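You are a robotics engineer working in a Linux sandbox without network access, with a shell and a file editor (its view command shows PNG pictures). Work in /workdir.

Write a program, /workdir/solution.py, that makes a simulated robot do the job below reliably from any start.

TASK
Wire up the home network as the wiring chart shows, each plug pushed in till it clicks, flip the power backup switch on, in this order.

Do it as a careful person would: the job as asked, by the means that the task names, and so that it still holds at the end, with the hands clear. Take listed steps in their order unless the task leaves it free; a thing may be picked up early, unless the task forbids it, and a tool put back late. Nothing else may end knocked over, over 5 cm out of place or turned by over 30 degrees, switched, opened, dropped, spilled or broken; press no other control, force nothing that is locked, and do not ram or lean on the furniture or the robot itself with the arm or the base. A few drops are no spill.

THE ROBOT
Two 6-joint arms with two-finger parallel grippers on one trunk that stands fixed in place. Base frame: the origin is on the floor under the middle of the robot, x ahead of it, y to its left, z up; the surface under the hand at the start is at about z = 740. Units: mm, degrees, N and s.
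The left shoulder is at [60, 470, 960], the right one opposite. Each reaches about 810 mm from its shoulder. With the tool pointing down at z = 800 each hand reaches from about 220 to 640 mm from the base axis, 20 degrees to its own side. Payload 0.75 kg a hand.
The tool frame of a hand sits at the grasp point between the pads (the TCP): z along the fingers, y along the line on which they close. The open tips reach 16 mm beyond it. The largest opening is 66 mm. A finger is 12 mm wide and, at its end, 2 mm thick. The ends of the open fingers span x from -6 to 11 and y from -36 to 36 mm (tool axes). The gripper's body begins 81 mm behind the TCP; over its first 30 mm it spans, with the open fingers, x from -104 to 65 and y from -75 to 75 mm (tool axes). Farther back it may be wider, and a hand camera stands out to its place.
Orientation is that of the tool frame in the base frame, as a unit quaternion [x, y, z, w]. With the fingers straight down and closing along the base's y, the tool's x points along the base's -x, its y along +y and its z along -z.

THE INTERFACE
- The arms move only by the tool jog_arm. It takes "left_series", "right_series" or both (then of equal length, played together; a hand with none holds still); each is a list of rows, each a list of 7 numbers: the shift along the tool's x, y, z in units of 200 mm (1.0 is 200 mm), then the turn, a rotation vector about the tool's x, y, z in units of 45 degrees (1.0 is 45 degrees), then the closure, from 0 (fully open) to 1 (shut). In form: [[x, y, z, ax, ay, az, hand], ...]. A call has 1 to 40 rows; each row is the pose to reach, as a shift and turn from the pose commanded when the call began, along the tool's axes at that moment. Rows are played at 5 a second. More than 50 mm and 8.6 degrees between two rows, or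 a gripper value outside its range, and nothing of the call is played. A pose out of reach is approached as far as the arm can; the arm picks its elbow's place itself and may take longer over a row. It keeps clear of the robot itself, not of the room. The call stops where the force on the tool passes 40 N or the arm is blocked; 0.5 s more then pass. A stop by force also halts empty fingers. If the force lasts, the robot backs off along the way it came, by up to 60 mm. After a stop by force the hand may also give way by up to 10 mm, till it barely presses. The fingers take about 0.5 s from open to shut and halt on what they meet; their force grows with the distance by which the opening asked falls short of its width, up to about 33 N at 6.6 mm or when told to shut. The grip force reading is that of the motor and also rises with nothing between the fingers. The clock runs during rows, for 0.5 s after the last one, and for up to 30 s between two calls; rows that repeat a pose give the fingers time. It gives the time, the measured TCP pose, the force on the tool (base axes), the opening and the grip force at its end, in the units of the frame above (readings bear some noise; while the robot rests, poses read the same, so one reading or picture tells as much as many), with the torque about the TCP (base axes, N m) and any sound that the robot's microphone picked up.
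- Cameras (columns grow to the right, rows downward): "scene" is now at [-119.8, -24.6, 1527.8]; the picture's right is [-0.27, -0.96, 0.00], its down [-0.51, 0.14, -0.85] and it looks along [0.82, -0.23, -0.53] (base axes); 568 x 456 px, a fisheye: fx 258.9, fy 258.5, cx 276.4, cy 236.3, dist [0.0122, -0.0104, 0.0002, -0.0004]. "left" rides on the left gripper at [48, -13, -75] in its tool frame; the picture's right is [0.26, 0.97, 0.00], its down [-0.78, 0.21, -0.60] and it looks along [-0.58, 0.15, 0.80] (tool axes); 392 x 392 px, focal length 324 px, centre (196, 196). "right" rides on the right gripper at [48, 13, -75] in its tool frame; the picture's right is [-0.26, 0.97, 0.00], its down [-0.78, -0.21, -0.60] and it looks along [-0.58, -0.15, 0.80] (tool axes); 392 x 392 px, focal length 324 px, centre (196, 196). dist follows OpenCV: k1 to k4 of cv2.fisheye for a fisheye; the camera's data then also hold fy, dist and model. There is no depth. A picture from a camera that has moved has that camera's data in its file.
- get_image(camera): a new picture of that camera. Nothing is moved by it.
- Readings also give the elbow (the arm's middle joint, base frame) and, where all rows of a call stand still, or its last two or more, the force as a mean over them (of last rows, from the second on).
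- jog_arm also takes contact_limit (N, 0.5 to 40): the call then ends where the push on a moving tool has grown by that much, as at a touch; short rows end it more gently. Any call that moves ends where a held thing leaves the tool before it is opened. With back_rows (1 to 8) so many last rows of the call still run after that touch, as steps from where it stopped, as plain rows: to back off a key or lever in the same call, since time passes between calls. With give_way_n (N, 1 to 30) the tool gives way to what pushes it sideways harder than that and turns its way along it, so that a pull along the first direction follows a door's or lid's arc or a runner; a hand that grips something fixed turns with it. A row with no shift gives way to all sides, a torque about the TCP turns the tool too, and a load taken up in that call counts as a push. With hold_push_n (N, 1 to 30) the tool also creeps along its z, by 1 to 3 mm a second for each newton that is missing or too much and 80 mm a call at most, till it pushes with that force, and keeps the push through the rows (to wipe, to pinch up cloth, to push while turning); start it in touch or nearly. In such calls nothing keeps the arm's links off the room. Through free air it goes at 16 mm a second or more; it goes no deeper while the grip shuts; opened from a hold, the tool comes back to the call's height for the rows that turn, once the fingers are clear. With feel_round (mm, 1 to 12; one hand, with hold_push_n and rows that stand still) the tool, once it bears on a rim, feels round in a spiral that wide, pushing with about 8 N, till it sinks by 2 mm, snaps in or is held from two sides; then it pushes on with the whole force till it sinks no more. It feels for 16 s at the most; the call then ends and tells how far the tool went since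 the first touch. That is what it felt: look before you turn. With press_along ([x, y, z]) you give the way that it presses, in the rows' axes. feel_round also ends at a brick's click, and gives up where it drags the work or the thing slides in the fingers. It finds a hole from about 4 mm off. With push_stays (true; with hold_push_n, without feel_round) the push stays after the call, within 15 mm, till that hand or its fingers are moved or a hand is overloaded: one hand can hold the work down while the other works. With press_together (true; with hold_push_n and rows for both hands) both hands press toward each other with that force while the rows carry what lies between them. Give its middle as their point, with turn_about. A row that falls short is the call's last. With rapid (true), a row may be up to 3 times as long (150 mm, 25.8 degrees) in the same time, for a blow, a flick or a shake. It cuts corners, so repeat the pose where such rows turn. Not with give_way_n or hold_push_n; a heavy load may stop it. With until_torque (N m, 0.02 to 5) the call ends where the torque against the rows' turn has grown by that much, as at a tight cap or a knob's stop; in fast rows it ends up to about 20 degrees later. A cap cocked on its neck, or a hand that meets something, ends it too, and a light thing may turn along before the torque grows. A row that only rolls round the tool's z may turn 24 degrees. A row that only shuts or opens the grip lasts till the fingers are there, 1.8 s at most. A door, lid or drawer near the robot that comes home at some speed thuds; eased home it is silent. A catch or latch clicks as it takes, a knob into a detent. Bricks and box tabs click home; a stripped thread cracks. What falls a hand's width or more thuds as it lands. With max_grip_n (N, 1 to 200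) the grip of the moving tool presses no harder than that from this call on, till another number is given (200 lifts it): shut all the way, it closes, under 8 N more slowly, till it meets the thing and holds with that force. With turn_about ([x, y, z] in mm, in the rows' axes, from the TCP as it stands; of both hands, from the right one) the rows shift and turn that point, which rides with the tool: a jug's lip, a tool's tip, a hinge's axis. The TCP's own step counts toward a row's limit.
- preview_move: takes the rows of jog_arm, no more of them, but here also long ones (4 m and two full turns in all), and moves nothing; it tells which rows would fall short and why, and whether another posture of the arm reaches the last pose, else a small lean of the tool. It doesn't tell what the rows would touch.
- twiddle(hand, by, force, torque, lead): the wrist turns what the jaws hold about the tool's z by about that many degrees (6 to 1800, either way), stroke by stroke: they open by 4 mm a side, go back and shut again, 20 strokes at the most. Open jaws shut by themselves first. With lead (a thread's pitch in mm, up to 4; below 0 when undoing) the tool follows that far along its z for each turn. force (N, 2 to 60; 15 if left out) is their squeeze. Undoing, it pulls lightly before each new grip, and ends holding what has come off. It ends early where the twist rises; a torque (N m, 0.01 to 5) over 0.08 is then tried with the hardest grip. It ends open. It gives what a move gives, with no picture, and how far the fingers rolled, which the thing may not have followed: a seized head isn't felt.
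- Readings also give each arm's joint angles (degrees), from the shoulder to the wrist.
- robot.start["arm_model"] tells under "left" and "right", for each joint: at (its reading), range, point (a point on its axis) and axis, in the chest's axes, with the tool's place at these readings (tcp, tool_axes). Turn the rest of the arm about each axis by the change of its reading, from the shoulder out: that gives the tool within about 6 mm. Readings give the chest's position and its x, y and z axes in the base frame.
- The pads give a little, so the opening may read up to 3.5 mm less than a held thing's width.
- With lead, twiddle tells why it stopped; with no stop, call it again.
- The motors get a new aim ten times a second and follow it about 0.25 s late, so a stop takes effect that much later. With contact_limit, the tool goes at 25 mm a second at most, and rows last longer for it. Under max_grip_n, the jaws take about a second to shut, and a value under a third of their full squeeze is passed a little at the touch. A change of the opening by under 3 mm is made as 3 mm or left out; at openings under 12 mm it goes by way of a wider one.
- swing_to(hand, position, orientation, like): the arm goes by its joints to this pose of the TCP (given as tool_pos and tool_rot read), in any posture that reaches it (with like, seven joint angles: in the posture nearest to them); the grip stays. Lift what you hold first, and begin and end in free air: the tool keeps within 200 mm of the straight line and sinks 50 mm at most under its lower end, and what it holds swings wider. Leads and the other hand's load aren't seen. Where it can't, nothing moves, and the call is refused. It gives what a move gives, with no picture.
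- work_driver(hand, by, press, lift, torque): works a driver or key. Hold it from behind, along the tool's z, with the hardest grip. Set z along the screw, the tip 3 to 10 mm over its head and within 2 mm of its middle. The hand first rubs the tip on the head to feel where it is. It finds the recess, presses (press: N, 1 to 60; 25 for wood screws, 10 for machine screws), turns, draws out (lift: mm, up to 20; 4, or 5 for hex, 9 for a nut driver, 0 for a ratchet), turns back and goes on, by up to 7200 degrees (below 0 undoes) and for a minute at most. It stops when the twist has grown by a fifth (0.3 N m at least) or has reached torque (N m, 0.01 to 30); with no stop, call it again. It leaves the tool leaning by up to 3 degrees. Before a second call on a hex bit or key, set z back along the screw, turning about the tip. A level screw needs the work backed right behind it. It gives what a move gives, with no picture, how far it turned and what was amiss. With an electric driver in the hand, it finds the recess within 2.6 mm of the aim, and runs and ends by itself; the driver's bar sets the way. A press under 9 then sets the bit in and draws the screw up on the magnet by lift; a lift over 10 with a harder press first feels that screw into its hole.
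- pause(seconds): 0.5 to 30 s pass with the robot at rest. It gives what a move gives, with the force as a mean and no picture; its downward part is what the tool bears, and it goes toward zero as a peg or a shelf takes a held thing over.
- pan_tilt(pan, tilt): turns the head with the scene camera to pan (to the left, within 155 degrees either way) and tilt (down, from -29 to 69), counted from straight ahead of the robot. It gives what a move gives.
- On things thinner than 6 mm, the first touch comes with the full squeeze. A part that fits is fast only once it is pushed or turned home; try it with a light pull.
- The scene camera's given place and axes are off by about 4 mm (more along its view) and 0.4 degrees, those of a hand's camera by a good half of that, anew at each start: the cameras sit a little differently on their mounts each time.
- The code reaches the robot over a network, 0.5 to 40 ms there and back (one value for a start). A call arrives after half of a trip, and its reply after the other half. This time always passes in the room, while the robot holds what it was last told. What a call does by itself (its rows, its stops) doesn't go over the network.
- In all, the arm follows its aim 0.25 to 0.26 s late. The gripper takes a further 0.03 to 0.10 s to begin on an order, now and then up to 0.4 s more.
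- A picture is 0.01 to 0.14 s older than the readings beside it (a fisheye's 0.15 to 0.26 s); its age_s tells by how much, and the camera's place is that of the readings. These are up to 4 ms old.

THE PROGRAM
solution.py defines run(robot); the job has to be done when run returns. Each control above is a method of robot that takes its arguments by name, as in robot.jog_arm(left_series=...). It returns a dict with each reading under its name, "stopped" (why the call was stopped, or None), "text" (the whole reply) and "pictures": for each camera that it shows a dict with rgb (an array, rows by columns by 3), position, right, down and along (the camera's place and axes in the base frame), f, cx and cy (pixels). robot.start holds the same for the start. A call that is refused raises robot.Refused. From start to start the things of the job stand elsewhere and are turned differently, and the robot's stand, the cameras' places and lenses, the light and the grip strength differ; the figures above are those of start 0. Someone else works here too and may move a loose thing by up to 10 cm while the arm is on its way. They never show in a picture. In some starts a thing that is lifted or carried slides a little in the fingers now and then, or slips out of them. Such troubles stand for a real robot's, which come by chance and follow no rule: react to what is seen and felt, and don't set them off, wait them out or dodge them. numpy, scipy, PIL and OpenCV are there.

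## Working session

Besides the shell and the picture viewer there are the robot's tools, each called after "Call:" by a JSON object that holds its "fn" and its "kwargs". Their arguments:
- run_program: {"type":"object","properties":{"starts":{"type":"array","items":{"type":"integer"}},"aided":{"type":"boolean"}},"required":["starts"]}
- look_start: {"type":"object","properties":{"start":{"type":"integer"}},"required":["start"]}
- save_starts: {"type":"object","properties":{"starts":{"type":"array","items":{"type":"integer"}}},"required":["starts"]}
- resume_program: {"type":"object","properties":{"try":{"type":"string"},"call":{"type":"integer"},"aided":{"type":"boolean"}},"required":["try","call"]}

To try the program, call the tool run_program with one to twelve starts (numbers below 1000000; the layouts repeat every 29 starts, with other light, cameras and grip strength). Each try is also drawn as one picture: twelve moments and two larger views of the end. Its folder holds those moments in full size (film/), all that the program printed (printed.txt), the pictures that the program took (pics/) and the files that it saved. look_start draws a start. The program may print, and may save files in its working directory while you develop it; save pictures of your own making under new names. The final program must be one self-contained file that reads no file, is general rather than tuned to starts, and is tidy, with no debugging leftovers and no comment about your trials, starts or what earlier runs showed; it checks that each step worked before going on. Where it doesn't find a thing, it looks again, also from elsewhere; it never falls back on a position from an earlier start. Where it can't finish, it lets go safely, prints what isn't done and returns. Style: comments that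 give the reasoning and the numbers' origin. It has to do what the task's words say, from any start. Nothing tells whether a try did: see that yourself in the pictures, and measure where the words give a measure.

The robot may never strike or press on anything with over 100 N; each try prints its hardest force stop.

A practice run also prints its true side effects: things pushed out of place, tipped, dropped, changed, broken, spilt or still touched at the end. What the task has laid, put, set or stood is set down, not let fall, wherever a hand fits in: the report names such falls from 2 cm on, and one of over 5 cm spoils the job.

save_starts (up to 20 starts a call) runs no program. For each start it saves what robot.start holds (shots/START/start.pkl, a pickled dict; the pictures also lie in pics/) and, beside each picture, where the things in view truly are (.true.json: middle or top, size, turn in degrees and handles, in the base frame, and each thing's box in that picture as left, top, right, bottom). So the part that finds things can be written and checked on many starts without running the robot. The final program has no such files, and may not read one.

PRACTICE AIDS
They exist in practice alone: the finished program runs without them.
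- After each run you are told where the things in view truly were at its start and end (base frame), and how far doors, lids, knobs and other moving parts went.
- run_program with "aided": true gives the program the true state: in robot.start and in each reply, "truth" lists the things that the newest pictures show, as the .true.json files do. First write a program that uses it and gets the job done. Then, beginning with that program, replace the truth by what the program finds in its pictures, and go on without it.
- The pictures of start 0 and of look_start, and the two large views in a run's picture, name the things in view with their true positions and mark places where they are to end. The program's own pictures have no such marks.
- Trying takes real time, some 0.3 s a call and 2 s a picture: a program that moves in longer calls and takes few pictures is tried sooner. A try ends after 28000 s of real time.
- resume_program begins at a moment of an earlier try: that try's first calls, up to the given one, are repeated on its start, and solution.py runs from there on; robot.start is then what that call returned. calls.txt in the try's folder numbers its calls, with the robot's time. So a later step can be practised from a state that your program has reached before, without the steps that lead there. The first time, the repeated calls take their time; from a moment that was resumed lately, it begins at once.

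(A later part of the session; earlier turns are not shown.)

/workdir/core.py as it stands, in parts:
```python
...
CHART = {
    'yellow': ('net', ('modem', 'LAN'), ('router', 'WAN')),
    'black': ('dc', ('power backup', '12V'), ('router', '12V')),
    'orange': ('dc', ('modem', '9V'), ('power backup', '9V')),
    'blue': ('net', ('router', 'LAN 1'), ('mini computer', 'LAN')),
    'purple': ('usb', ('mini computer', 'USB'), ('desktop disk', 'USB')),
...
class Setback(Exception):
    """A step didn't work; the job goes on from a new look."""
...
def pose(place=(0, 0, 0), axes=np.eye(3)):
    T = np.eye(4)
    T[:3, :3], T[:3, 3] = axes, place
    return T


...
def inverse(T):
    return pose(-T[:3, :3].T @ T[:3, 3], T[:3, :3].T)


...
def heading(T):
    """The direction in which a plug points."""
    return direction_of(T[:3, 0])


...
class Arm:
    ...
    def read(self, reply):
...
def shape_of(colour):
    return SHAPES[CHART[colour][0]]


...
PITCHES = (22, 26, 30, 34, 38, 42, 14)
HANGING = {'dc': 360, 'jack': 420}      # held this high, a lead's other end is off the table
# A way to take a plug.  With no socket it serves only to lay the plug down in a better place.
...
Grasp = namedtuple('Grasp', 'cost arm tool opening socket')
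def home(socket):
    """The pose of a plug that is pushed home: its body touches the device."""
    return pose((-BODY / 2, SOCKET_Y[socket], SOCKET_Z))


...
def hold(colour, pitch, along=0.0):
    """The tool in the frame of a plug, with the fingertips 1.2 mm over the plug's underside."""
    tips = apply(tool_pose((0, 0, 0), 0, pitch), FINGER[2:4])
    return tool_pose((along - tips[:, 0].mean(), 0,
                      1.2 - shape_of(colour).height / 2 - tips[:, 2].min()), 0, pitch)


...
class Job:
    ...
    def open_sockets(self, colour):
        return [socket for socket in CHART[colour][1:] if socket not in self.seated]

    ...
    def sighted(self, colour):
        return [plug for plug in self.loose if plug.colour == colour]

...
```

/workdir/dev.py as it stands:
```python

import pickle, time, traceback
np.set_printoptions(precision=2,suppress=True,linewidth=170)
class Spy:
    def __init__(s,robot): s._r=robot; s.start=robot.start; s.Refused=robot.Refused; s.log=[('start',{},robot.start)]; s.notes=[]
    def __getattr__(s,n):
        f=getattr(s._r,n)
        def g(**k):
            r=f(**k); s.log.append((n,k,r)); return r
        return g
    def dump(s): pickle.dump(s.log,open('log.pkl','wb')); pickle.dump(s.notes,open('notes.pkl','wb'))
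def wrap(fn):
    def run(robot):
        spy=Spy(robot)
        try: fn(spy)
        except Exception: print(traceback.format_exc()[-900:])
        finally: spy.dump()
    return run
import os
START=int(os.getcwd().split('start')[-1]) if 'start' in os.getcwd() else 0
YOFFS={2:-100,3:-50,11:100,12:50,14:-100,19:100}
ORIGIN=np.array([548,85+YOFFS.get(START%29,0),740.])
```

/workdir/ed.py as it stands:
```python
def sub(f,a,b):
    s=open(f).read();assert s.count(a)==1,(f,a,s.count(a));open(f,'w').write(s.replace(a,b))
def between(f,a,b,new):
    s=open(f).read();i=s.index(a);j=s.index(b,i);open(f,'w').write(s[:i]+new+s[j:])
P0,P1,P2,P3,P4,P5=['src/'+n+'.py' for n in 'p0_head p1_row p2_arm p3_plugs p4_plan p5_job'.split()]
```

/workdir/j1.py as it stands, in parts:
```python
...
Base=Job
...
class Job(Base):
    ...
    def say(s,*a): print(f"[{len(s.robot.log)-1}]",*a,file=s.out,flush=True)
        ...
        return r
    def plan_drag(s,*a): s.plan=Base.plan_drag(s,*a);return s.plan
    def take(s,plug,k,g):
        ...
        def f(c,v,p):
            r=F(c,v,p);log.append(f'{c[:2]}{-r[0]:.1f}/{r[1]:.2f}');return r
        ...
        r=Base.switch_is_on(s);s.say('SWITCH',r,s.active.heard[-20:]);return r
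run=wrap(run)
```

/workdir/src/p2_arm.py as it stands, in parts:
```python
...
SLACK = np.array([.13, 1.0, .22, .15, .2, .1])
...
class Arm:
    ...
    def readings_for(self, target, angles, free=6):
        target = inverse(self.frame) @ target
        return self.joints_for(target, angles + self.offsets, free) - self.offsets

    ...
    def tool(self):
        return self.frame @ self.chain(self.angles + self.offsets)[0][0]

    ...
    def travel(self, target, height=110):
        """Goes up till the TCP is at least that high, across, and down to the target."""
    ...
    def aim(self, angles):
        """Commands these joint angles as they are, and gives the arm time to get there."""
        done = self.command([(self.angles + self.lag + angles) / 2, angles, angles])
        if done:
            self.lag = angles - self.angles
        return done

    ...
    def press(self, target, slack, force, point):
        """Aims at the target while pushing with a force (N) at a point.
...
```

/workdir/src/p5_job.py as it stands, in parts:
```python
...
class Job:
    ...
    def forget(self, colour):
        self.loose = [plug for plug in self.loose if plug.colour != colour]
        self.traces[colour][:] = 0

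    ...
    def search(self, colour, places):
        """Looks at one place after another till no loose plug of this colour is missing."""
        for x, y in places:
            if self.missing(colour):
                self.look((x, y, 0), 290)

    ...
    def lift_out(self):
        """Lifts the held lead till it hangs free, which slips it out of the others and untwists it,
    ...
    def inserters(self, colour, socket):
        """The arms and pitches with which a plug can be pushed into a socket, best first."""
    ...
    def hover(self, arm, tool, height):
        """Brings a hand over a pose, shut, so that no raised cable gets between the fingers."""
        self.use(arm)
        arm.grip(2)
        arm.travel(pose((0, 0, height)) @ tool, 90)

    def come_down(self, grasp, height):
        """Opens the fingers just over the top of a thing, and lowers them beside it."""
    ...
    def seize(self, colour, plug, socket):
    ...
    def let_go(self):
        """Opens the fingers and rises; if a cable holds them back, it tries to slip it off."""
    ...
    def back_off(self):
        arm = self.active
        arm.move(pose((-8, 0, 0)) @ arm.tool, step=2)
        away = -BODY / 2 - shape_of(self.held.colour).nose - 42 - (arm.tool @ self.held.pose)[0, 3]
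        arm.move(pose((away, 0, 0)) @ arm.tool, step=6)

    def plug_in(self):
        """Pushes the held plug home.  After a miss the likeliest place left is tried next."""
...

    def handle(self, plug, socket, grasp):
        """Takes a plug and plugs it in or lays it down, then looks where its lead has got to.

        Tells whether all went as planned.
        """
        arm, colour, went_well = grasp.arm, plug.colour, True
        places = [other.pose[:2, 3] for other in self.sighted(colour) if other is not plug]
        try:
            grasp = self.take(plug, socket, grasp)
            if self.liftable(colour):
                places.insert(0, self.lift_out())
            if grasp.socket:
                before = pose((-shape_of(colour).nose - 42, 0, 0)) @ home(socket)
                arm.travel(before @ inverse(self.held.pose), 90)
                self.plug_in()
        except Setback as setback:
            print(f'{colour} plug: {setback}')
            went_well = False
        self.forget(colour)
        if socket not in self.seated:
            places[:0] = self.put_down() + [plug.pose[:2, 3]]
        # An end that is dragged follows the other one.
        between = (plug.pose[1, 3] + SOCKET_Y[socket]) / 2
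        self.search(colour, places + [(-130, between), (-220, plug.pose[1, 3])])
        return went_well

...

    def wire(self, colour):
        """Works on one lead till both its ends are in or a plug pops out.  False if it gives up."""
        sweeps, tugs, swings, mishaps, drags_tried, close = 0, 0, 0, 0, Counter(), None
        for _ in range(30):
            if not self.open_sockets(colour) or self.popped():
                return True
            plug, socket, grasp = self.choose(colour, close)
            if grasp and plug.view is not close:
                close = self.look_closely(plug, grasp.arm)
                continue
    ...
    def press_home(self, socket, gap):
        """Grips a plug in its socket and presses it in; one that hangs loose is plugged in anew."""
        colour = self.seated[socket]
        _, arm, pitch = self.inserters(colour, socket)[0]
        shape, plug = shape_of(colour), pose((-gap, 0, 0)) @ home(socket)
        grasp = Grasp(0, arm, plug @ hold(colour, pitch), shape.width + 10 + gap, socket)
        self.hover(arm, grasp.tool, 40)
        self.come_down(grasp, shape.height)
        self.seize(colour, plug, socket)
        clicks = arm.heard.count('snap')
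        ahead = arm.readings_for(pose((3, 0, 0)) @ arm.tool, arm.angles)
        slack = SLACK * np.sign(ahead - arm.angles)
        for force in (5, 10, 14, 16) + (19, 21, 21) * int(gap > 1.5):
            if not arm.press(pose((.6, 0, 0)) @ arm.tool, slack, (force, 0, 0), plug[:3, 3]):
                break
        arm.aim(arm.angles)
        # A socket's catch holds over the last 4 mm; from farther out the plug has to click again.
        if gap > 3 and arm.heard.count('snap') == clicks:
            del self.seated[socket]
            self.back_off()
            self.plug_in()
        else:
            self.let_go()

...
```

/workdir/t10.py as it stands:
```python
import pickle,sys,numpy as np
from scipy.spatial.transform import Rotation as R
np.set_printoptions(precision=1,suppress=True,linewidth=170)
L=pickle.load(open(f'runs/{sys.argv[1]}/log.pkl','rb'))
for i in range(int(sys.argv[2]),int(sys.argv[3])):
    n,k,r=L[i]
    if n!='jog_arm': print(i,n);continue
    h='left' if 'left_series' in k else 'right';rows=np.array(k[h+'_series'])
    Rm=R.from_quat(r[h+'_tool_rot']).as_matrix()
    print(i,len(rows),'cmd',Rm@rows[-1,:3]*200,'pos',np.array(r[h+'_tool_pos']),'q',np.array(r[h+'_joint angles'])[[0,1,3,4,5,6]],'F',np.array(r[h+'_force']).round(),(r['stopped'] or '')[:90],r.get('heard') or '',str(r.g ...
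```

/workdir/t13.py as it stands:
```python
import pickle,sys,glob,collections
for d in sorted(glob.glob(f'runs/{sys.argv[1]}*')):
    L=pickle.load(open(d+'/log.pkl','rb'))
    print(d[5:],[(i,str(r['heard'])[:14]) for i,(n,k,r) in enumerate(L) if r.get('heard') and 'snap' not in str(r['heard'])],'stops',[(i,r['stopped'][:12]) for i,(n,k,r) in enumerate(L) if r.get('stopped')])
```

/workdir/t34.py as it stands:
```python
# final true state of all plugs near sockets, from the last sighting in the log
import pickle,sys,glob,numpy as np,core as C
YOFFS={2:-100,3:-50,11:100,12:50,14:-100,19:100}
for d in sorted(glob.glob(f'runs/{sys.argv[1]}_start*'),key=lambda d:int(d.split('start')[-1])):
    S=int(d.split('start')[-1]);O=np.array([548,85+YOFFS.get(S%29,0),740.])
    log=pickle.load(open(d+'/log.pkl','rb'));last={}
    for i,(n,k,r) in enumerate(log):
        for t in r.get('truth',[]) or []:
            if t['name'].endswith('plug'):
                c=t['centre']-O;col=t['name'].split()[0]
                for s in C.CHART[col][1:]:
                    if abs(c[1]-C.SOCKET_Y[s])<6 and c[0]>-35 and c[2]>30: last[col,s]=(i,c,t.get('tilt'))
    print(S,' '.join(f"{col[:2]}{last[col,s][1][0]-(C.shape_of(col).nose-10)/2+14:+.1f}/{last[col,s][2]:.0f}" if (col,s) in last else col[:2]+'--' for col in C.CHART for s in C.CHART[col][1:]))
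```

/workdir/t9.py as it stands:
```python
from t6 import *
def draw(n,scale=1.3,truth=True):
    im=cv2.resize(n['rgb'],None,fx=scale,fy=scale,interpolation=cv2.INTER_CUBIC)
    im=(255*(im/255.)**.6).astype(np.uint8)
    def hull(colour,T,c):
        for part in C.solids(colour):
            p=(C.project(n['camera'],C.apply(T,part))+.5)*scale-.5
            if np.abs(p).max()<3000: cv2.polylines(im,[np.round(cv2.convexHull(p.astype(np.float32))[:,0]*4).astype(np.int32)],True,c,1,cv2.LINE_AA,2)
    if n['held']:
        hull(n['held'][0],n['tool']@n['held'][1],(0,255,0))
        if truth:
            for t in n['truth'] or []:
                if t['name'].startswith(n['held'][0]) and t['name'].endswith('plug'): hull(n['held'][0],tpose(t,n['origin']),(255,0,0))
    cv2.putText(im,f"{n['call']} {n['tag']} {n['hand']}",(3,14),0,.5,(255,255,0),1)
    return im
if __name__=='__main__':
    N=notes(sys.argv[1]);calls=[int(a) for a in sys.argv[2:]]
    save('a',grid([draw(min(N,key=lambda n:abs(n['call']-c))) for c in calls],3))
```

```bash
cd /workdir; cp -r src src_038; grep -n "def travel" -A32 src/p2_arm.py; grep -n "def move" -A42 src/p2_arm.py; cat ed.py build.sh
```

```text
314:    def travel(self, target, height=110):
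315-        """Goes up till the TCP is at least that high, across, and down to the target."""
316-        start, end = (pose((0, 0, max(0, height - T[2, 3]))) @ T for T in (self.tool, target))
317-        way = [start, end]
318-        if abs(self.yaw(end) - self.yaw(start)) > 120:  # the short way round may meet a stop
319-            way.insert(1, tool_pose((start[:3, 3] + end[:3, 3]) / 2,
320-                                    (self.yaw(start) + self.yaw(end)) / 2, 10))
321-        for T in way:
322-            if np.linalg.norm(difference(T, self.tool)) > 6:
323-                self.move(T)
324-        if target[2, 3] < height:
325-            self.move(target)
326-
327-    def aim(self, angles):
328-        """Commands these joint angles as they are, and gives the arm time to get there."""
329-        done = self.command([(self.angles + self.lag + angles) / 2, angles, angles])
330-        if done:
331-            self.lag = angles - self.angles
332-        return done
333-
334-    def nudge(self, step):
335-        """Adds a small shift and turn to the command as it stands, so joints keep their slack."""
336-        return self.aim(self.readings_for(moved(self.tool, step), self.angles) + self.lag)
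337-
338-    def press(self, target, slack, force, point):
339-        """Aims at the target while pushing with a force (N) at a point.
340-
341-        A blocked tool that is merely told to go on pushes sideways half as hard as ahead, because
342-        the joints differ in stiffness.  So force is asked for as the joint torques that make it.
343-        """
344-        _, (axes,), (points,) = self.chain(self.angles + self.offsets)
345-        levers = np.cross(axes, apply(inverse(self.frame), point) - points)
346-        torques = levers @ (self.frame[:3, :3].T @ force) / 1000
295:    def move(self, target, step=22.0):
296-        """Goes to the target on a straight line, by at most `step` mm in a row."""
297-        path, lag, rows = self.path(target, step), self.lag, []
298-        for before, angles in zip(path, path[1:]):
299-            # A joint that is to stay within a few hundredths of a degree is left where it is.
300-            turns = np.abs(angles - before) > .03 / (len(path) - 1)
301-            lag = np.where(turns, SLACK * np.sign(angles - before), lag)
302-            if not rows and np.abs(lag - self.lag).max() > .2:
303-                rows.append(before + lag)
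304-            rows.append(angles + lag)
305-        began = self.angles
306-        if not self.command(rows + rows[-1:]):
307-            raise Setback(f'the {self.hand} hand was stopped on its way')
308-        # A joint that has truly moved trails by its whole slack, the others by what is left over.
309-        turned = (np.abs(self.angles - began) > .3) & (np.abs(lag) == SLACK)
310-        self.lag = np.where(turned, lag, np.clip(rows[-1] - self.angles, -SLACK, SLACK))
311-        if np.linalg.norm(difference(target, self.tool)) > 20:      # twice what the slack explains
312-            raise Setback(f'the {self.hand} hand fell short of its aim')
313-
314-    def travel(self, target, height=110):
315-        """Goes up till the TCP is at least that high, across, and down to the target."""
316-        start, end = (pose((0, 0, max(0, height - T[2, 3]))) @ T for T in (self.tool, target))
317-        way = [start, end]
318-        if abs(self.yaw(end) - self.yaw(start)) > 120:  # the short way round may meet a stop
319-            way.insert(1, tool_pose((start[:3, 3] + end[:3, 3]) / 2,
320-                                    (self.yaw(start) + self.yaw(end)) / 2, 10))
321-        for T in way:
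322-            if np.linalg.norm(difference(T, self.tool)) > 6:
323-                self.move(T)
324-        if target[2, 3] < height:
325-            self.move(target)
326-
327-    def aim(self, angles):
328-        """Commands these joint angles as they are, and gives the arm time to get there."""
329-        done = self.command([(self.angles + self.lag + angles) / 2, angles, angles])
330-        if done:
331-            self.lag = angles - self.angles
332-        return done
333-
334-    def nudge(self, step):
335-        """Adds a small shift and turn to the command as it stands, so joints keep their slack."""
336-        return self.aim(self.readings_for(moved(self.tool, step), self.angles) + self.lag)
337-
def sub(f,a,b):
    s=open(f).read();assert s.count(a)==1,(f,a,s.count(a));open(f,'w').write(s.replace(a,b))
def between(f,a,b,new):
    s=open(f).read();i=s.index(a);j=s.index(b,i);open(f,'w').write(s[:i]+new+s[j:])
P0,P1,P2,P3,P4,P5=['src/'+n+'.py' for n in 'p0_head p1_row p2_arm p3_plugs p4_plan p5_job'.split()]
#!/bin/bash
cd /workdir; cat src/p*.py > core.py
if [ -n "$1" ]; then cat core.py dev.py $1 > solution.py; else cp core.py solution.py; fi
```

```bash
cd /workdir; cat > fix3.py <<'E'
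from ed import *
sub(P4,"HANGING = {'dc': 360, 'jack': 420}      # held this high, a lead's other end is off the table",
"# Held this high, a lead's other end is off the table.\nHANGING = {'dc': 360, 'usb': 400, 'jack': 420, 'net': 470}")
sub(P5,'''            if grasp.socket:
                before = pose((-shape_of(colour).nose - 42, 0, 0)) @ home(socket)
                arm.travel(before @ inverse(self.held.pose), 90)
                self.plug_in()
''','''            if grasp.socket:
                self.bring_in()
''')
sub(P5,'''        arm, colour, went_well = grasp.arm, plug.colour, True
''','''        colour, went_well = plug.colour, True
''')
sub(P5,'''    def handle(self, plug, socket, grasp):
''','''    def bring_in(self):
        """Carries the held plug to its socket and plugs it in."""
        colour, held, _, socket, _ = self.held
        before = pose((-shape_of(colour).nose - 42, 0, 0)) @ home(socket)
        self.active.travel(before @ inverse(held), 90)
        self.plug_in()

    def handle(self, plug, socket, grasp):
''')
sub(P5,'''    def wire(self, colour):
''','''    def grip_seated(self, socket, gap):
        """Takes hold of a plug that is in its socket but for a gap."""
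        colour = self.seated[socket]
        _, arm, pitch = self.inserters(colour, socket)[0]
        shape, plug = shape_of(colour), pose((-gap, 0, 0)) @ home(socket)
        grasp = Grasp(0, arm, plug @ hold(colour, pitch), shape.width + 10 + gap, socket)
        self.hover(arm, grasp.tool, 40)
        self.come_down(grasp, shape.height)
        self.seize(colour, plug, socket)

    def strain(self, forces):
        """Pushes the held plug along its socket with one force (N) after another, or pulls it.

        Tells whether it went the 5 mm that take it past the socket's catch.
        """
        arm, way, start = self.active, np.sign(forces[0]), self.held.origin[:3, 3]
        ahead = arm.readings_for(pose((3 * way, 0, 0)) @ arm.tool, arm.angles)
        slack, began = SLACK * np.sign(ahead - arm.angles), arm.tool[0, 3]
        for force in forces:
            going = arm.press(pose((.6 * way, 0, 0)) @ arm.tool, slack, (force, 0, 0), start)
            if not going or abs(arm.tool[0, 3] - began) > 5:
                break
        arm.aim(arm.angles)
        return abs(arm.tool[0, 3] - began) > 5

    def start_over(self, colour):
        """Unplugs a half-wired lead whose other end can't be got at, and lays it out anew."""
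        (socket,) = (end for end in CHART[colour][1:] if end in self.seated)
        self.grip_seated(socket, 0)
        if not self.strain(np.clip(-3 * np.arange(2, 12), -21, 0)):
            self.let_go()
            raise Setback(f'the {colour} plug is held fast in its socket')
        del self.seated[socket]
        self.forget(colour)
        self.back_off()
        place = self.lift_out()
        self.bring_in()
        self.search(colour, [place])

    def wire(self, colour):
''')
between(P5,'''        colour = self.seated[socket]
        _, arm, pitch = self.inserters(colour, socket)[0]
        shape, plug = shape_of(colour), pose((-gap, 0, 0)) @ home(socket)
        grasp = Grasp(0, arm, plug @ hold(colour, pitch), shape.width + 10 + gap, socket)
        self.hover(arm, grasp.tool, 40)
        self.come_down(grasp, shape.height)
        self.seize(colour, plug, socket)
        clicks''','''        # A socket's catch holds over the last 4 mm''','''        self.grip_seated(socket, gap)
        arm = self.active
        clicks = arm.heard.count('snap')
        self.strain((5, 10, 14, 16) + (19, 21, 21) * int(gap > 1.5))
''')
E
python fix3.py; sed -n '/def press_home/,/def wire_all/p' src/p5_job.py; sed -n 338,360p src/p2_arm.py
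```

```text
    def press_home(self, socket, gap):
        """Grips a plug in its socket and presses it in; one that hangs loose is plugged in anew."""
        self.grip_seated(socket, gap)
        arm = self.active
        clicks = arm.heard.count('snap')
        self.strain((5, 10, 14, 16) + (19, 21, 21) * int(gap > 1.5))
        # A socket's catch holds over the last 4 mm; from farther out the plug has to click again.
        if gap > 3 and arm.heard.count('snap') == clicks:
            del self.seated[socket]
            self.back_off()
            self.plug_in()
        else:
            self.let_go()

    def wire_all(self):
    def press(self, target, slack, force, point):
        """Aims at the target while pushing with a force (N) at a point.

        A blocked tool that is merely told to go on pushes sideways half as hard as ahead, because
        the joints differ in stiffness.  So force is asked for as the joint torques that make it.
        """
        _, (axes,), (points,) = self.chain(self.angles + self.offsets)
        levers = np.cross(axes, apply(inverse(self.frame), point) - points)
        torques = levers @ (self.frame[:3, :3].T @ force) / 1000
        return self.aim(self.readings_for(target, self.angles) + slack + torques / STIFFNESS)

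    def grip(self, opening):
        self.closure, commanded = 1 - min(1, opening / FULL_OPENING), self.angles + self.lag
        if self.jog([[0, 0, 0, 0, 0, 0, self.closure]] * 3):
            self.lag = commanded - self.angles  # an arm that waits creeps up to its command
```

```bash
cd /workdir; python - <<'E'
s=open('j1.py').read()
s=s.replace("    def plan_drag(s,*a):","""    def start_over(s,c):
        s.say('SWEEP START OVER',c)
        try: Base.start_over(s,c)
        except Setback as e: s.say('  SETBACK start over',e);raise
        s.say('DRAG after start over',[(*p.pose[:2,3].round().astype(int).tolist(),round(heading(p.pose))) for p in s.sighted(c)])
    def strain(s,f):
        a=s.active;P=a.press;log=[];x=a.tool[0,3];h=len(a.heard)
        def press(t,sl,f,p): r=P(t,sl,f,p);log.append((int(f[0]),round(float(a.tool[0,3]-x),1)));return r
        a.press=press
        try: return Base.strain(s,f)
        finally:
            del a.press
            if f[0]<0: s.say('DRAG pulled',log,a.heard[h:])
    def plan_drag(s,*a):""")
open('j1.py','w').write(s)
s=s.replace("run=wrap(run)","""    done=set()
    def handle(s,plug,k,g):
        r=Base.handle(s,plug,k,g);c=plug.colour
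        if len(s.open_sockets(c))==1 and c not in s.done:
            s.done.add(c);s.start_over(c)
        return r
run=wrap(run)""")
open('j5.py','w').write(s)
E
./build.sh j5.py; python -c "import core"
```

```text
(no output)
```

Call:
{"fn": "run_program", "kwargs": {"starts": [1,2,11,14], "aided": true}}

```text
start 1: the program ran to its end; ended at 2252 s after 1528 calls; force stops 0; side effects: none; picture: runs/039_start1/film.png
truly, at the start (base frame, mm): yellow network lead middle [300.0, 190.0, 743.0]; yellow network plug middle [422.0, 249.0, 746.0], turned -78.0 degrees; yellow network plug middle [435.0, 188.0, 746.0], turned -78.0 degrees; orange power lead middle [364.0, 115.0, 743.0]; orange power plug middle [456.0, 150.0, 746.0], turned -87.0 degrees; orange power plug middle [459.0, 88.0, 746.0], turned -87.0 degrees; black power lead middle [386.0, 343.0, 743.0]; black power plug middle [469.0, 396.0, 746.0], turned -76.0 degrees; black power plug middle [484.0, 336.0, 746.0], turned -76.0 degrees; blue network lead middle [330.0, -161.0, 743.0]; blue network plug middle [441.0, -163.0, 746.0], turned -107.0 degrees; blue network plug middle [422.0, -222.0, 746.0], turned -107.0 degrees; purple usb lead middle [392.0, -340.0, 743.0]; purple usb plug middle [475.0, -270.0, 745.0], turned -66.0 degrees; purple usb plug middle [500.0, -327.0, 745.0], turned -66.0 degrees; green audio lead middle [304.0, -13.0, 743.0]
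truly, at the end (base frame, mm): yellow network lead middle [427.0, 248.0, 757.0]; yellow network plug middle [535.0, 107.0, 780.0], turned -90.0 degrees; orange power lead middle [442.0, 306.0, 765.0]; black power lead middle [442.0, 186.0, 763.0]; black power plug middle [534.0, 220.0, 780.0], turned -91.0 degrees; black power plug middle [534.0, 151.0, 780.0], turned -90.0 degrees; blue network lead middle [508.0, 32.0, 764.0]; blue network plug middle [535.0, 63.0, 780.0], turned -90.0 degrees; purple usb lead middle [434.0, -152.0, 761.0]; green audio lead middle [427.0, -221.0, 761.0]; memory module middle [400.0, -615.0, 769.0], turned -90.0 degrees; memory module middle [444.0, -615.0, 769.0], turned -90.0 degrees; blue tape gun middle [412.0, 614.0, 769.0], turned 10.0 degrees; network card middle [484.0, -612.0, 778.0], turned -90.0 degrees; graphics card middle [540.0, -614.0, 782.0], turned -90.0 degrees; slotted foam holder middle [518.0, -615.0, 754.0], turned -90.0 degrees
truly, parts that move: power backup switch turns from -11 (shut) to 11 (open) degrees: -11 at the start, -11 to 11 on the way, 11 at the end
All is wired, and the switch is on.

start 2: the program ran to its end; ended at 2531 s after 1659 calls; force stops 1, the hardest at 40 N; side effects: none; picture: runs/039_start2/film.png
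truly, at the start (base frame, mm): yellow network lead middle [334.0, 132.0, 743.0]; yellow network plug middle [469.0, 127.0, 746.0], turned -106.0 degrees; yellow network plug middle [452.0, 67.0, 746.0], turned -106.0 degrees; orange power lead middle [413.0, 3.0, 743.0]; orange power plug middle [511.0, 14.0, 746.0], turned -102.0 degrees; orange power plug middle [499.0, -47.0, 746.0], turned -102.0 degrees; black power lead middle [419.0, 359.0, 743.0]; black power plug middle [517.0, 369.0, 746.0], turned -103.0 degrees; black power plug middle [504.0, 309.0, 746.0], turned -103.0 degrees; blue network lead middle [324.0, -277.0, 743.0]; blue network plug middle [430.0, -245.0, 746.0], turned -90.0 degrees; blue network plug middle [430.0, -307.0, 746.0], turned -90.0 degrees; purple usb lead middle [404.0, -394.0, 743.0]; purple usb plug middle [495.0, -335.0, 745.0], turned -74.0 degrees; purple usb plug middle [513.0, -395.0, 745.0], turned -74.0 degrees; green audio lead middle [387.0, -126.0, 743.0]
truly, at the end (base frame, mm): yellow network lead middle [427.0, 147.0, 757.0]; yellow network plug middle [535.0, 7.0, 780.0], turned -90.0 degrees; orange power lead middle [442.0, 205.0, 764.0]; black power lead middle [441.0, 85.0, 764.0]; black power plug middle [534.0, 120.0, 779.0], turned -90.0 degrees; black power plug middle [534.0, 51.0, 780.0], turned -90.0 degrees; blue network lead middle [433.0, -88.0, 761.0]; blue network plug middle [535.0, -37.0, 780.0], turned -90.0 degrees; purple usb lead middle [434.0, -252.0, 760.0]; purple usb plug middle [533.0, -315.0, 780.0], turned -90.0 degrees; green audio lead middle [428.0, -321.0, 760.0]; green audio plug middle [536.0, -407.0, 780.0], turned -90.0 degrees; blue tape gun middle [412.0, 514.0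, 769.0], turned 10.0 degrees; memory module middle [400.0, -715.0, 769.0], turned -90.0 degrees; memory module middle [444.0, -715.0, 769.0], turned -90.0 degrees; network card middle [484.0, -712.0, 778.0], turned -90.0 degrees
truly, parts that move: power backup switch turns from -11 (shut) to 11 (open) degrees: -11 at the start, -11 to 11 on the way, 11 at the end; brown carton back bottom flap turns from 90 (shut) to 0 (open) degrees: 0 at the start, 0 to 0 on the way, 0 at the end; brown carton back wall turns from 90 (shut) to 0 (open) degrees: 178 at the start, 178 to 178 on the way, 178 at the end; brown carton back top flap turns from 90 (shut) to 0 (open) degrees: 0 at the start, 0 to 0 on the way, 0 at the end
Setback: the right hand was stopped on its way
All is wired, and the switch is on.

start 11: the program ran to its end; ended at 2616 s after 1770 calls; force stops 0; side effects: none; picture: runs/039_start11/film.png
truly, at the start (base frame, mm): yellow network lead middle [316.0, 356.0, 743.0]; yellow network plug middle [451.0, 356.0, 746.0], turned -101.0 degrees; yellow network plug middle [437.0, 296.0, 746.0], turned -104.0 degrees; orange power lead middle [328.0, 133.0, 747.0]; orange power plug middle [355.0, 235.0, 746.0], turned -32.0 degrees; orange power plug middle [427.0, 169.0, 746.0], turned -53.0 degrees; black power lead middle [428.0, 418.0, 743.0]; black power plug middle [500.0, 486.0, 746.0], turned -65.0 degrees; black power plug middle [527.0, 430.0, 746.0], turned -65.0 degrees; blue network lead middle [333.0, -9.0, 743.0]; blue network plug middle [444.0, -4.0, 746.0], turned -104.0 degrees; blue network plug middle [429.0, -65.0, 746.0], turned -104.0 degrees; purple usb lead middle [412.0, -163.0, 743.0];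 purple usb plug middle [519.0, -144.0, 745.0], turned -97.0 degrees; purple usb plug middle [512.0, -206.0, 745.0], turned -97.0 degrees; green audio lead middle [327.0, 136.0, 743.0]
truly, at the end (base frame, mm): yellow network lead middle [428.0, 348.0, 757.0]; orange power lead middle [442.0, 405.0, 765.0]; black power lead middle [442.0, 285.0, 763.0]; blue network lead middle [432.0, 112.0, 766.0]; blue network plug middle [536.0, 54.0, 780.0], turned -90.0 degrees; purple usb lead middle [434.0, -45.0, 763.0]; purple usb plug middle [533.0, 10.0, 780.0], turned -90.0 degrees; green audio lead middle [439.0, -104.0, 774.0]; green audio plug middle [536.0, -34.0, 780.0], turned -145.0 degrees; memory module middle [400.0, -515.0, 769.0], turned -90.0 degrees; memory module middle [444.0, -515.0, 769.0], turned -90.0 degrees; network card middle [484.0, -512.0, 778.0], turned -90.0 degrees; graphics card middle [540.0, -514.0, 782.0], turned -90.0 degrees; slotted foam holder middle [518.0, -515.0, 754.0], turned -90.0 degrees; disk drive middle [588.0, -515.0, 786.0], turned -90.0 degrees; disk drive middle [634.0, -515.0, 786.0], turned -90.0 degrees
truly, parts that move: power backup switch turns from -11 (shut) to 11 (open) degrees: -11 at the start, -11 to 11 on the way, 11 at the end
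All is wired, and the switch is on.

start 14: the program ran to its end; ended at 2833 s after 1892 calls; force stops 3, the hardest at 43 N; side effects: none; picture: runs/039_start14/film.png
truly, at the start (base frame, mm): yellow network lead middle [366.0, 152.0, 743.0]; yellow network plug middle [501.0, 181.0, 746.0], turned -97.0 degrees; yellow network plug middle [492.0, 119.0, 746.0], turned -97.0 degrees; orange power lead middle [436.0, 98.0, 749.0]; orange power plug middle [498.0, 24.0, 746.0], turned -124.0 degrees; black power lead middle [294.0, 212.0, 743.0]; black power plug middle [377.0, 265.0, 746.0], turned -76.0 degrees; black power plug middle [393.0, 205.0, 746.0], turned -76.0 degrees; blue network lead middle [329.0, -226.0, 743.0]; blue network plug middle [436.0, -253.0, 746.0], turned -120.0 degrees; blue network plug middle [405.0, -306.0, 746.0], turned -120.0 degrees; purple usb lead middle [364.0, -437.0, 743.0]; green audio lead middle [268.0, -41.0, 743.0]; green audio plug middle [379.0, 8.0, 745.0], turned -81.0 degrees; green audio plug middle [388.0, -54.0, 745.0], turned -81.0 degrees; power backup switch middle [606.0, 145.0, 811.0], turned to -11.0 degrees (shut -11.0, open 11.0)
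truly, at the end (base frame, mm): yellow network lead middle [427.0, 144.0, 760.0]; yellow network plug middle [535.0, 7.0, 780.0], turned -90.0 degrees; orange power lead middle [442.0, 204.0, 768.0]; black power lead middle [441.0, 86.0, 765.0]; black power plug middle [534.0, 120.0, 780.0], turned -90.0 degrees; black power plug middle [534.0, 51.0, 780.0], turned -89.0 degrees; blue network lead middle [433.0, -92.0, 760.0]; blue network plug middle [535.0, -37.0, 780.0], turned -90.0 degrees; purple usb lead middle [435.0, -253.0, 771.0]; green audio lead middle [428.0, -321.0, 761.0]; green audio plug middle [536.0, -407.0, 780.0], turned -90.0 degrees; blue tape gun middle [412.0, 514.0, 769.0], turned 10.0 degrees; memory module middle [400.0, -715.0, 769.0], turned -90.0 degrees; memory module middle [444.0, -715.0, 769.0], turned -90.0 degrees; network card middle [484.0, -712.0, 778.0], turned -90.0 degrees; graphics card middle [540.0, -714.0, 782.0], turned -90.0 degrees
truly, parts that move: power backup switch turns from -11 (shut) to 11 (open) degrees: -11 at the start, -11 to 10.9 on the way, 10.9 at the end; brown carton back bottom flap turns from 90 (shut) to 0 (open) degrees: 0 at the start, 0 to 0 on the way, 0 at the end; brown carton back wall turns from 90 (shut) to 0 (open) degrees: 178 at the start, 178 to 178 on the way, 178 at the end; brown carton back top flap turns from 90 (shut) to 0 (open) degrees: 0 at the start, 0 to 0 on the way, 0 at the end
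orange lead: the fingers closed to 0.0 mm on the cable
orange plug: the left hand was stopped on its way
orange plug: the plug would not go in
Setback: the plug would not go in
All is wired, and the switch is on.
```

```bash
cd /workdir; python tr.py 039 | cut -c1-190 | grep -v CHECK | grep -v SWITCH | awk '/^039/||/DRAG|SWEEP|end 2|!/' | head -130; python t13.py 039 | cut -c1-400; python t34.py 039
```

```text
039_start1 [1527] H 18 m 3 b 0
   [132] SWEEP START OVER yellow
   [193] DRAG after start over []
   [195] SWEEP yellow 0 n=11
   [307] SWEEP START OVER black
   [366] DRAG after start over [(-156, 253, 66)]
   [482] SWEEP START OVER orange
   [538] DRAG after start over [(-129, 347, 65)]
   [690] SWEEP START OVER blue
   [770] DRAG after start over []
   [782] SWEEP blue 0 n=5
   [907] SWEEP START OVER purple
   [983] DRAG after start over [(-190, -371, -87)]
   [1131] SWEEP START OVER green
   [1191] DRAG after start over [(-234, -152, 100)]
039_start2 [1658] H 18 m 1 b 2
   [149] SWEEP START OVER yellow
   [211] DRAG after start over []
   [214] SWEEP yellow 0 n=11
   [330] SWEEP START OVER black
   [389] DRAG after start over [(-211, -32, -102)]
   [405] black [-211 -34] yaw -102 x0.0 left p30 66 room [14 14] cov 0 end 2 [-102 -1 4] s b H
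   [564] SWEEP START OVER orange
   [619] DRAG after start over [(-135, 336, 67)]
   [769] SWEEP START OVER blue
   [786] DRAG pulled [(-6, -0.1), (-9, -0.2), (-12, -0.3), (-15, -1.5), (-18, -3.5), (-21, -8.5)]  !t over the right hand was st lay [-80 -32] -5
   [820] SWEEP blue 0 n=6
   [1000] SWEEP START OVER purple
   [1056] DRAG after start over [(-181, -370, -83)]
   [1174] DRAG green from call 1143 right [(-236, -81, 69), (-297, -51, 54), (-299, 131, 26)] -> [(-229, -51, -60), (-149, -5, -41)]
   [1234] SWEEP START OVER green
   [1295] DRAG after start over [(-228, -154, 99)]
039_start11 [1769] H 18 m 6 b 2
   [132] SWEEP START OVER yellow
   [191] DRAG after start over [(-244, 315, 94)]
   [304] SWEEP START OVER black
   [364] DRAG after start over [(-156, 253, 67)]
   [480] SWEEP START OVER orange
   [534] DRAG after start over [(-168, 79, -72)]
   [547] orange [-169 76] yaw -73 x0.0 left p22 None room [2 14] cov 0 end 2 [-72 2 12] lay [-220 72] -89
   [705] SWEEP START OVER blue
   [765] DRAG after start over [(-95, -211, -53)]
   [954] SWEEP START OVER purple
   [1034] DRAG after start over [(-223, -350, -96)]
   [1062] purple [-224 -351] yaw -96 x0.0 right p22 -300 room [14 14] cov 0 end 2 [-96 2 -3] m m H
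   [1256] SWEEP START OVER green
   [1313] DRAG after start over [(-292, -216, 113)]
   [1342] green [-292 -215] yaw 114 x0.0 right p42 -219 room [14 14] cov 0 end 2 [114 1 -9] m b b m b H
039_start14 [1891] H 18 m 2 b 3
   [111] DRAG orange from call 83 left off [(-162, 110, -78), (-322, 186, -79), (-329, 96, -40)] -> [(-198, 73, -11), (-190, 130, -13)]
   [170] SWEEP START OVER yellow
   [232] DRAG after start over []
   [235] SWEEP yellow 0 n=10
   [367] SWEEP START OVER black
   [424] DRAG after start over [(-226, -33, -105)]
   [510] DRAG orange from call 492 left [(-327, 95, -43), (-326, 94, -44), (-324, 296, -104)] -> [(-169, 139, -3), (-168, 121, 21)]
   [597] SWEEP START OVER orange
   [653] DRAG after start over [(-225, 38, -104)]
   [674] orange [-226 37] yaw -104 x0.0 left p22 185 room [14 0] cov 0 end 2 [-103 6 6] s s !plug would not go in lay [-170 32] -84
   [939] SWEEP START OVER blue
   [1013] DRAG after start over [(-144, -227, -72)]
   [1174] SWEEP START OVER purple
   [1190] DRAG pulled [(-6, -0.2), (-9, -0.4), (-12, -0.7), (-15, -2.0), (-18, -6.1)] pop lay LIFT (-243, -325, 70, 0) (-130, -71, 60, 0) [-200 -300] s s !plug would not go in !t over the pl
   [1316] SWEEP purple 0 n=4
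   [1484] SWEEP START OVER green
   [1544] DRAG after start over [(-230, -150, 100)]
039_start1 [(150, 'pop'), (323, 'pop'), (497, 'pop'), (709, 'pop'), (922, 'pop'), (1148, 'pop'), (1507, 'click')] stops []
039_start11 [(148, 'pop'), (320, 'pop'), (494, 'pop'), (722, 'pop'), (971, 'pop'), (1272, 'pop'), (1749, 'click')] stops []
039_start14 [(187, 'pop'), (384, 'pop'), (535, 'thud'), (611, 'pop'), (956, 'pop'), (1190, 'pop'), (1501, 'pop'), (1873, 'click')] stops [(535, 'stopped in r'), (727, 'stopped in r'), (1242, 'stopped in r'), (1279, 'stopped in r')]
039_start2 [(168, 'pop'), (347, 'pop'), (579, 'pop'), (787, 'pop'), (1015, 'pop'), (1249, 'pop'), (1634, 'click')] stops [(788, 'stopped in r')]
1 ye+0.5/90 ye-0.5/91 bl+0.0/91 bl+0.0/91 or+0.0/90 or+0.0/90 bl-0.5/91 bl-0.5/91 pu+0.5/90 pu+0.5/91 gr+0.0/91 gr+0.0/90
2 ye+0.5/90 ye-0.5/91 bl+0.0/92 bl+0.0/90 or-1.0/93 or+0.0/90 bl-0.5/91 bl+0.5/90 pu+0.5/90 pu-0.5/91 gr+0.0/91 gr+0.0/90
11 ye+0.5/90 ye+0.5/91 bl+0.0/90 bl-1.0/92 or+0.0/90 or+0.0/91 bl-0.5/89 bl+0.5/90 pu-0.5/91 pu-0.5/91 gr+0.0/91 gr+0.0/90
14 ye+0.5/90 ye-0.5/91 bl+0.0/91 bl+0.0/90 or+0.0/90 or+0.0/91 bl-0.5/91 bl+0.5/90 pu-0.5/93 pu-0.5/91 gr+0.0/90 gr+0.0/90
```

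```bash
cd /workdir; grep -h "pulled" runs/039_*/trace.txt | cut -c1-170; python t10.py 039_start2 780 792 | cut -c1-170; sed -n '/\[1174\]/,/\[1316\]/p' runs/039_start14/trace.txt | cut -c1-170;  sed -n '/\[674\]/,/\[800\]/p' runs/039_start14/trace.txt | cut -c1-170 | head -24
```

```text
[149] DRAG pulled [(-6, -0.1), (-9, -0.2), (-12, -0.4), (-15, -0.8), (-18, -2.2), (-21, -7.6)] 
[324] DRAG pulled [(-6, -0.2), (-9, -0.3), (-12, -0.4), (-15, -1.4), (-18, -3.4), (-21, -21.1)] pop
[497] DRAG pulled [(-6, -0.3), (-9, -0.7), (-12, -2.2), (-15, -6.2)] pop
[708] DRAG pulled [(-6, -0.3), (-9, -0.5), (-12, -0.7), (-15, -1.1), (-18, -2.2), (-21, -6.7)] 
[923] DRAG pulled [(-6, -0.2), (-9, -0.4), (-12, -1.4), (-15, -3.1), (-18, -22.1)] pop
[1147] DRAG pulled [(-6, -0.2), (-9, -0.2), (-12, -1.3), (-15, -3.5), (-18, -8.5)] 
[147] DRAG pulled [(-6, -0.2), (-9, -0.5), (-12, -1.8), (-15, -7.3)] 
[321] DRAG pulled [(-6, -0.3), (-9, -0.5), (-12, -0.7), (-15, -2.4), (-18, -4.2), (-21, -18.4)] pop
[495] DRAG pulled [(-6, -0.2), (-9, -1.0), (-12, -2.8), (-15, -11.6)] pop
[723] DRAG pulled [(-6, -0.3), (-9, -0.4), (-12, -0.7), (-15, -1.6), (-18, -4.0), (-21, -20.7)] pop
[972] DRAG pulled [(-6, 0.1), (-9, -0.1), (-12, -0.8), (-15, -1.7), (-18, -3.4), (-21, -29.0)] pop
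[1271] DRAG pulled [(-6, -0.3), (-9, -0.5), (-12, -2.0), (-15, -6.5)] 
[187] DRAG pulled [(-6, -0.2), (-9, -0.4), (-12, -1.5), (-15, -2.2), (-18, -3.4), (-21, -8.7)] pop
[384] DRAG pulled [(-6, -0.2), (-9, -0.3), (-12, -0.4), (-15, -1.0), (-18, -5.7)] pop
[612] DRAG pulled [(-6, -0.4), (-9, -1.0), (-12, -2.8), (-15, -12.5)] pop
[955] DRAG pulled [(-6, -0.2), (-9, -0.4), (-12, -0.8), (-15, -2.3), (-18, -6.9)] 
[1190] DRAG pulled [(-6, -0.2), (-9, -0.4), (-12, -0.7), (-15, -2.0), (-18, -6.1)] pop
[1500] DRAG pulled [(-6, -0.2), (-9, -0.4), (-12, -0.8), (-15, -2.0), (-18, -7.8)] 
[166] DRAG pulled [(-6, 0.0), (-9, 0.0), (-12, -0.1), (-15, -0.7), (-18, -2.1), (-21, -5.9)] 
[346] DRAG pulled [(-6, -0.2), (-9, -0.4), (-12, -1.5), (-15, -5.8)] 
[580] DRAG pulled [(-6, -0.4), (-9, -0.5), (-12, -1.1), (-15, -2.9), (-18, -17.7)] pop
[786] DRAG pulled [(-6, -0.1), (-9, -0.2), (-12, -0.3), (-15, -1.5), (-18, -3.5), (-21, -8.5)] 
[1016] DRAG pulled [(-6, -0.1), (-9, -0.4), (-12, -0.8), (-15, -3.0), (-18, -17.6)] pop
[1248] DRAG pulled [(-6, -0.8), (-9, -3.3), (-12, -8.4)] 
780 3 cmd [-5.8  6.5 13.9] pos [521.3 -23.1 795.6] q [ 53.3  56.4  59.3 -45.5  46.2  79. ] F [10.  9. -1.]   
781 3 cmd [-3.7  1.9 -2.1] pos [521.2 -23.2 795.7] q [ 53.2  56.3  59.5 -45.3  46.   79.2] F [10.  2. -2.]   
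782 3 cmd [-3.7  1.7 -2.1] pos [521.  -23.  795.6] q [ 53.2  56.1  59.8 -45.4  45.6  80. ] F [15. 10. -1.]   
783 3 cmd [-3.8  2.  -2.3] pos [519.8 -23.  795.7] q [ 53.2  55.8  60.4 -45.3  45.2  80.8] F [14.  6. -2.]   
784 3 cmd [-4.8  1.8 -2.1] pos [517.8 -23.  795.6] q [ 53.3  55.5  60.8 -44.7  45.   81.1] F [16.  8.  0.]   
785 3 cmd [-5.7  1.8 -2.3] pos [512.9 -22.3 795.7] q [ 53.5  54.9  61.6 -43.8  44.9  82. ] F [9. 1. 3.]   
786 3 cmd [ 20.3 -15.3   5.8] pos [512.4 -22.5 795.9] q [ 53.5  54.8  61.7 -43.8  45.   82.4] F [-0.  2.  1.]   
787 7 cmd [-8.5  2.8  9.8] pos [511.3 -23.1 795.4] q [ 53.7  54.3  63.4 -45.9  43.6  84.1] F [20. 19. -8.]  pop 
788 9 cmd [-46.    0.3  -1.1] pos [507.4 -25.  800. ] q [ 53.9  52.8  65.7 -47.1  42.9  85.1] F [-6. -8.  3.] stopped in row 3 (right hand): the force on the tool passed 
789 4 cmd [ 2.   2.  34.6] pos [508.3 -24.5 811.7] q [ 53.9  51.7  65.2 -45.4  44.1  82.6] F [ 1.  2. -4.]   
790 5 cmd [-54.1  -4.6   8.3] pos [458.8 -33.  825.3] q [ 59.   46.3  73.4 -49.2  50.4  92.7] F [ 6.  9. -4.]   
791 4 cmd [ -7.2  -2.8 -64.3] pos [457.1 -32.7 784.3] q [ 59.   50.6  73.8 -52.2  47.   96.9] F [2. 3. 2.]   
[1174] SWEEP START OVER purple
[1190] DRAG pulled [(-6, -0.2), (-9, -0.4), (-12, -0.7), (-15, -2.0), (-18, -6.1)] pop
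[1197]   lay LIFT (-243, -325, 70, 0) (-130, -71, 60, 0) [-200 -300]
[1201]   held w14.8 d [ 0.6  0.1  0.8 -2.4 -1.5] err [ 0.9 -0.6  1.3 14. ]
[1243]   push stuck [0. 0.] [-0.2  0.6] x 9.7 F21 tilt-6
[1246]   held w14.8 d [-0.7 -0.3 -0.8 -2.   0. ] err [ 6.7 -0.3 -1.2 52. ]
[1280]   push stuck [ 0.   -0.75] [ 2.  -1.1] x 8.4 F21 tilt2
[1282]   SETBACK the plug would not go in
[1282]   SETBACK start over the plug would not go in
[1282]   lay [-130. -152.] 38
[1316] CHECK pop bl0.7/0.95 bl-0.3/0.98 ye-2.1/0.96 ye-0.5/0.97 ye-0.1/0.97 bl1.8/0.85 bl1.7/0.85 bl1.8/0.90 bl1.5/0.89 or0.2/0.91 or0.7/0.96 ye-0.7/0.96 8
[674] TAKE orange [-226.   37.] yaw -104 cost 0.1 x0.0 left p22 185 room [14  0] cov 0 end 2
[682]   lies [-103    6    6] err [ 0.1 -0.8  1.1  3. ] (('power backup', '9V'), 28)
[696]   held w10.4 d [-1.2  0.3 -1.3 -1.3 -0.1] err [5.6 0.3 1.2 2. ]
[728]   push stuck [0. 0.] [-0.  0.] x 3.0 F21 tilt4
[731]   held w10.4 d [-1.7  0.1 -1.9  0.1 -0.7] err [4.9 0.3 0.  3. ]
[766]   push stuck [ 0.   -0.75] [1.8 0.3] x -4.2 F21 tilt0
[768]   SETBACK the plug would not go in
[768]   lay [-170.   32.] -84
[782] TAKE orange [-174.   40.] yaw -90 cost 0.0 x0.0 left p22 185 room [14 14] cov 0 end 2
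[790]   lies [-89   7   5] err [-0.7 -0.   1.1  2. ] (('power backup', '9V'), 28)
[803]   held w10.4 d [ 0.7 -0.1  0.8 -1.7  0.4] err [-0.2  0.1  1.8  0. ]
[814]   push blocked [0. 0.] None x -10.7
[817]   held w10.4 d [ 0.7 -0.   0.8 -1.6  0.5] err [-0.   0.1  1.6  0. ]
[841]   push home [0. 0.] [-0.5  0.4] x 0.0 F15 tilt0
[848] TAKE blue [-113. -238.] yaw -31 cost 0.2 x0.0 right p38 -22 room [14 14] cov 0 end 1
[856]   lies [-31   1  -2] err [-0.7 -0.2  2.7  1. ] (('router', 'LAN 1'), 30)
[869]   held w13.3 d [-0.1 -0.1 -0.3 -0.6 -1.4] err [-2.2 -1.3  2.   0. ]
[886]   push missed [0. 0.] [ 0.1 -0.6] x -13.1 F12 tilt0
[889]   held w13.3 d [-0.1 -0.2 -0.3 -0.8 -0.9] err [-1.1 -0.6  2.   0. ]
[899]   push blocked [0. 1.] None x -13.3
[902]   held w13.3 d [-0.1 -0.2 -0.3 -0.6 -1. ] err [-0.8 -0.3  2.   0. ]
[929]   push home [0. 1.] [-0.3  0.7] x -1.3 F18 tilt0
[939] SWEEP START OVER blue
[955] DRAG pulled [(-6, -0.2), (-9, -0.4), (-12, -0.8), (-15, -2.3), (-18, -6.9)] 
```

```bash
cd /workdir; python t9.py 039_start14 1201 1246 696; python t10.py 039_start14 1184 1200 | cut -c1-170
```

```text
1184 3 cmd [0. 0. 0.] pos [ 529.2 -193.   792.1] q [ 34.5  39.9  85.4 -17.5  38.1  48.1] F [-11.  -6.   4.]   
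1185 3 cmd [-4.9  5.7 11.6] pos [ 529.  -192.9  792.2] q [ 34.5  39.8  85.5 -17.8  38.   48.7] F [10.  4. -0.]   
1186 3 cmd [-3.1  1.  -2.1] pos [ 528.8 -192.9  792.3] q [ 34.5  39.8  85.6 -17.8  37.8  49. ] F [11.  4. -2.]   
1187 3 cmd [-3.1  0.8 -2.1] pos [ 528.5 -192.9  792.4] q [ 34.5  39.6  85.9 -17.8  37.5  49.4] F [15.  3. -2.]   
1188 3 cmd [-3.1  0.8 -2.1] pos [ 527.3 -192.9  792.2] q [ 34.5  39.4  86.4 -17.7  37.   49.9] F [13.  0. -0.]   
1189 3 cmd [-4.1  0.8 -2.4] pos [ 523.1 -192.2  792.3] q [ 34.8  39.1  86.8 -17.3  37.5  51. ] F [10.  0.  4.]   
1190 3 cmd [12.3 -6.6  4.9] pos [ 518.8 -190.4  790.7] q [ 35.3  39.   87.4 -17.7  37.3  51.9] F [-0.  1.  0.]  pop 
1191 7 cmd [-11.1   4.1   6.7] pos [ 510.6 -190.3  786.9] q [ 36.   38.4  89.4 -19.   36.3  54.1] F [ 8.  6. -4.]   
1192 7 cmd [-32.6   0.1  -0.2] pos [ 478.8 -190.6  787.7] q [ 38.4  34.6  96.9 -22.   33.4  59.6] F [ 8.  5. -4.]   
1193 3 cmd [ 1.2  1.3 23.1] pos [ 476.9 -190.5  807. ] q [ 38.4  32.2  96.5 -19.8  36.4  57.3] F [-1. -1. -5.]   
1194 19 cmd [-98.7   1.5 327.7] pos [ 374.9 -192.7 1152. ] q [ 48.    3.1  70.9 -14.1  90.2  45.3] F [-4. -6. -6.]   
1195 18 cmd [ 116.  -127.8    6.9] pos [ 303.3 -343.1 1160.6] q [ 12.3 -23.8  97.8  21.2  92.5 -54.9] F [6. 2. 4.]   
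1196 pause
1197 22 cmd [ 148.2  207.1 -360.6] pos [415.4 -94.2 818.9] q [ 44.1  31.4  95.6  12.   33.  -23.3] F [-4. -6.  3.]   
1198 3 cmd [ 2.   2.5 30.1] pos [415.  -93.2 827.6] q [ 44.2  30.6  94.8  11.4  34.8 -22.4] F [ 0. -0. -5.]   
1199 16 cmd [ -59.9 -103.9  -17. ] pos [ 477.8 -192.   834.3] q [ 38.   28.7  96.7 -18.   38.4  52.2] F [-6. -5.  2.]   
```

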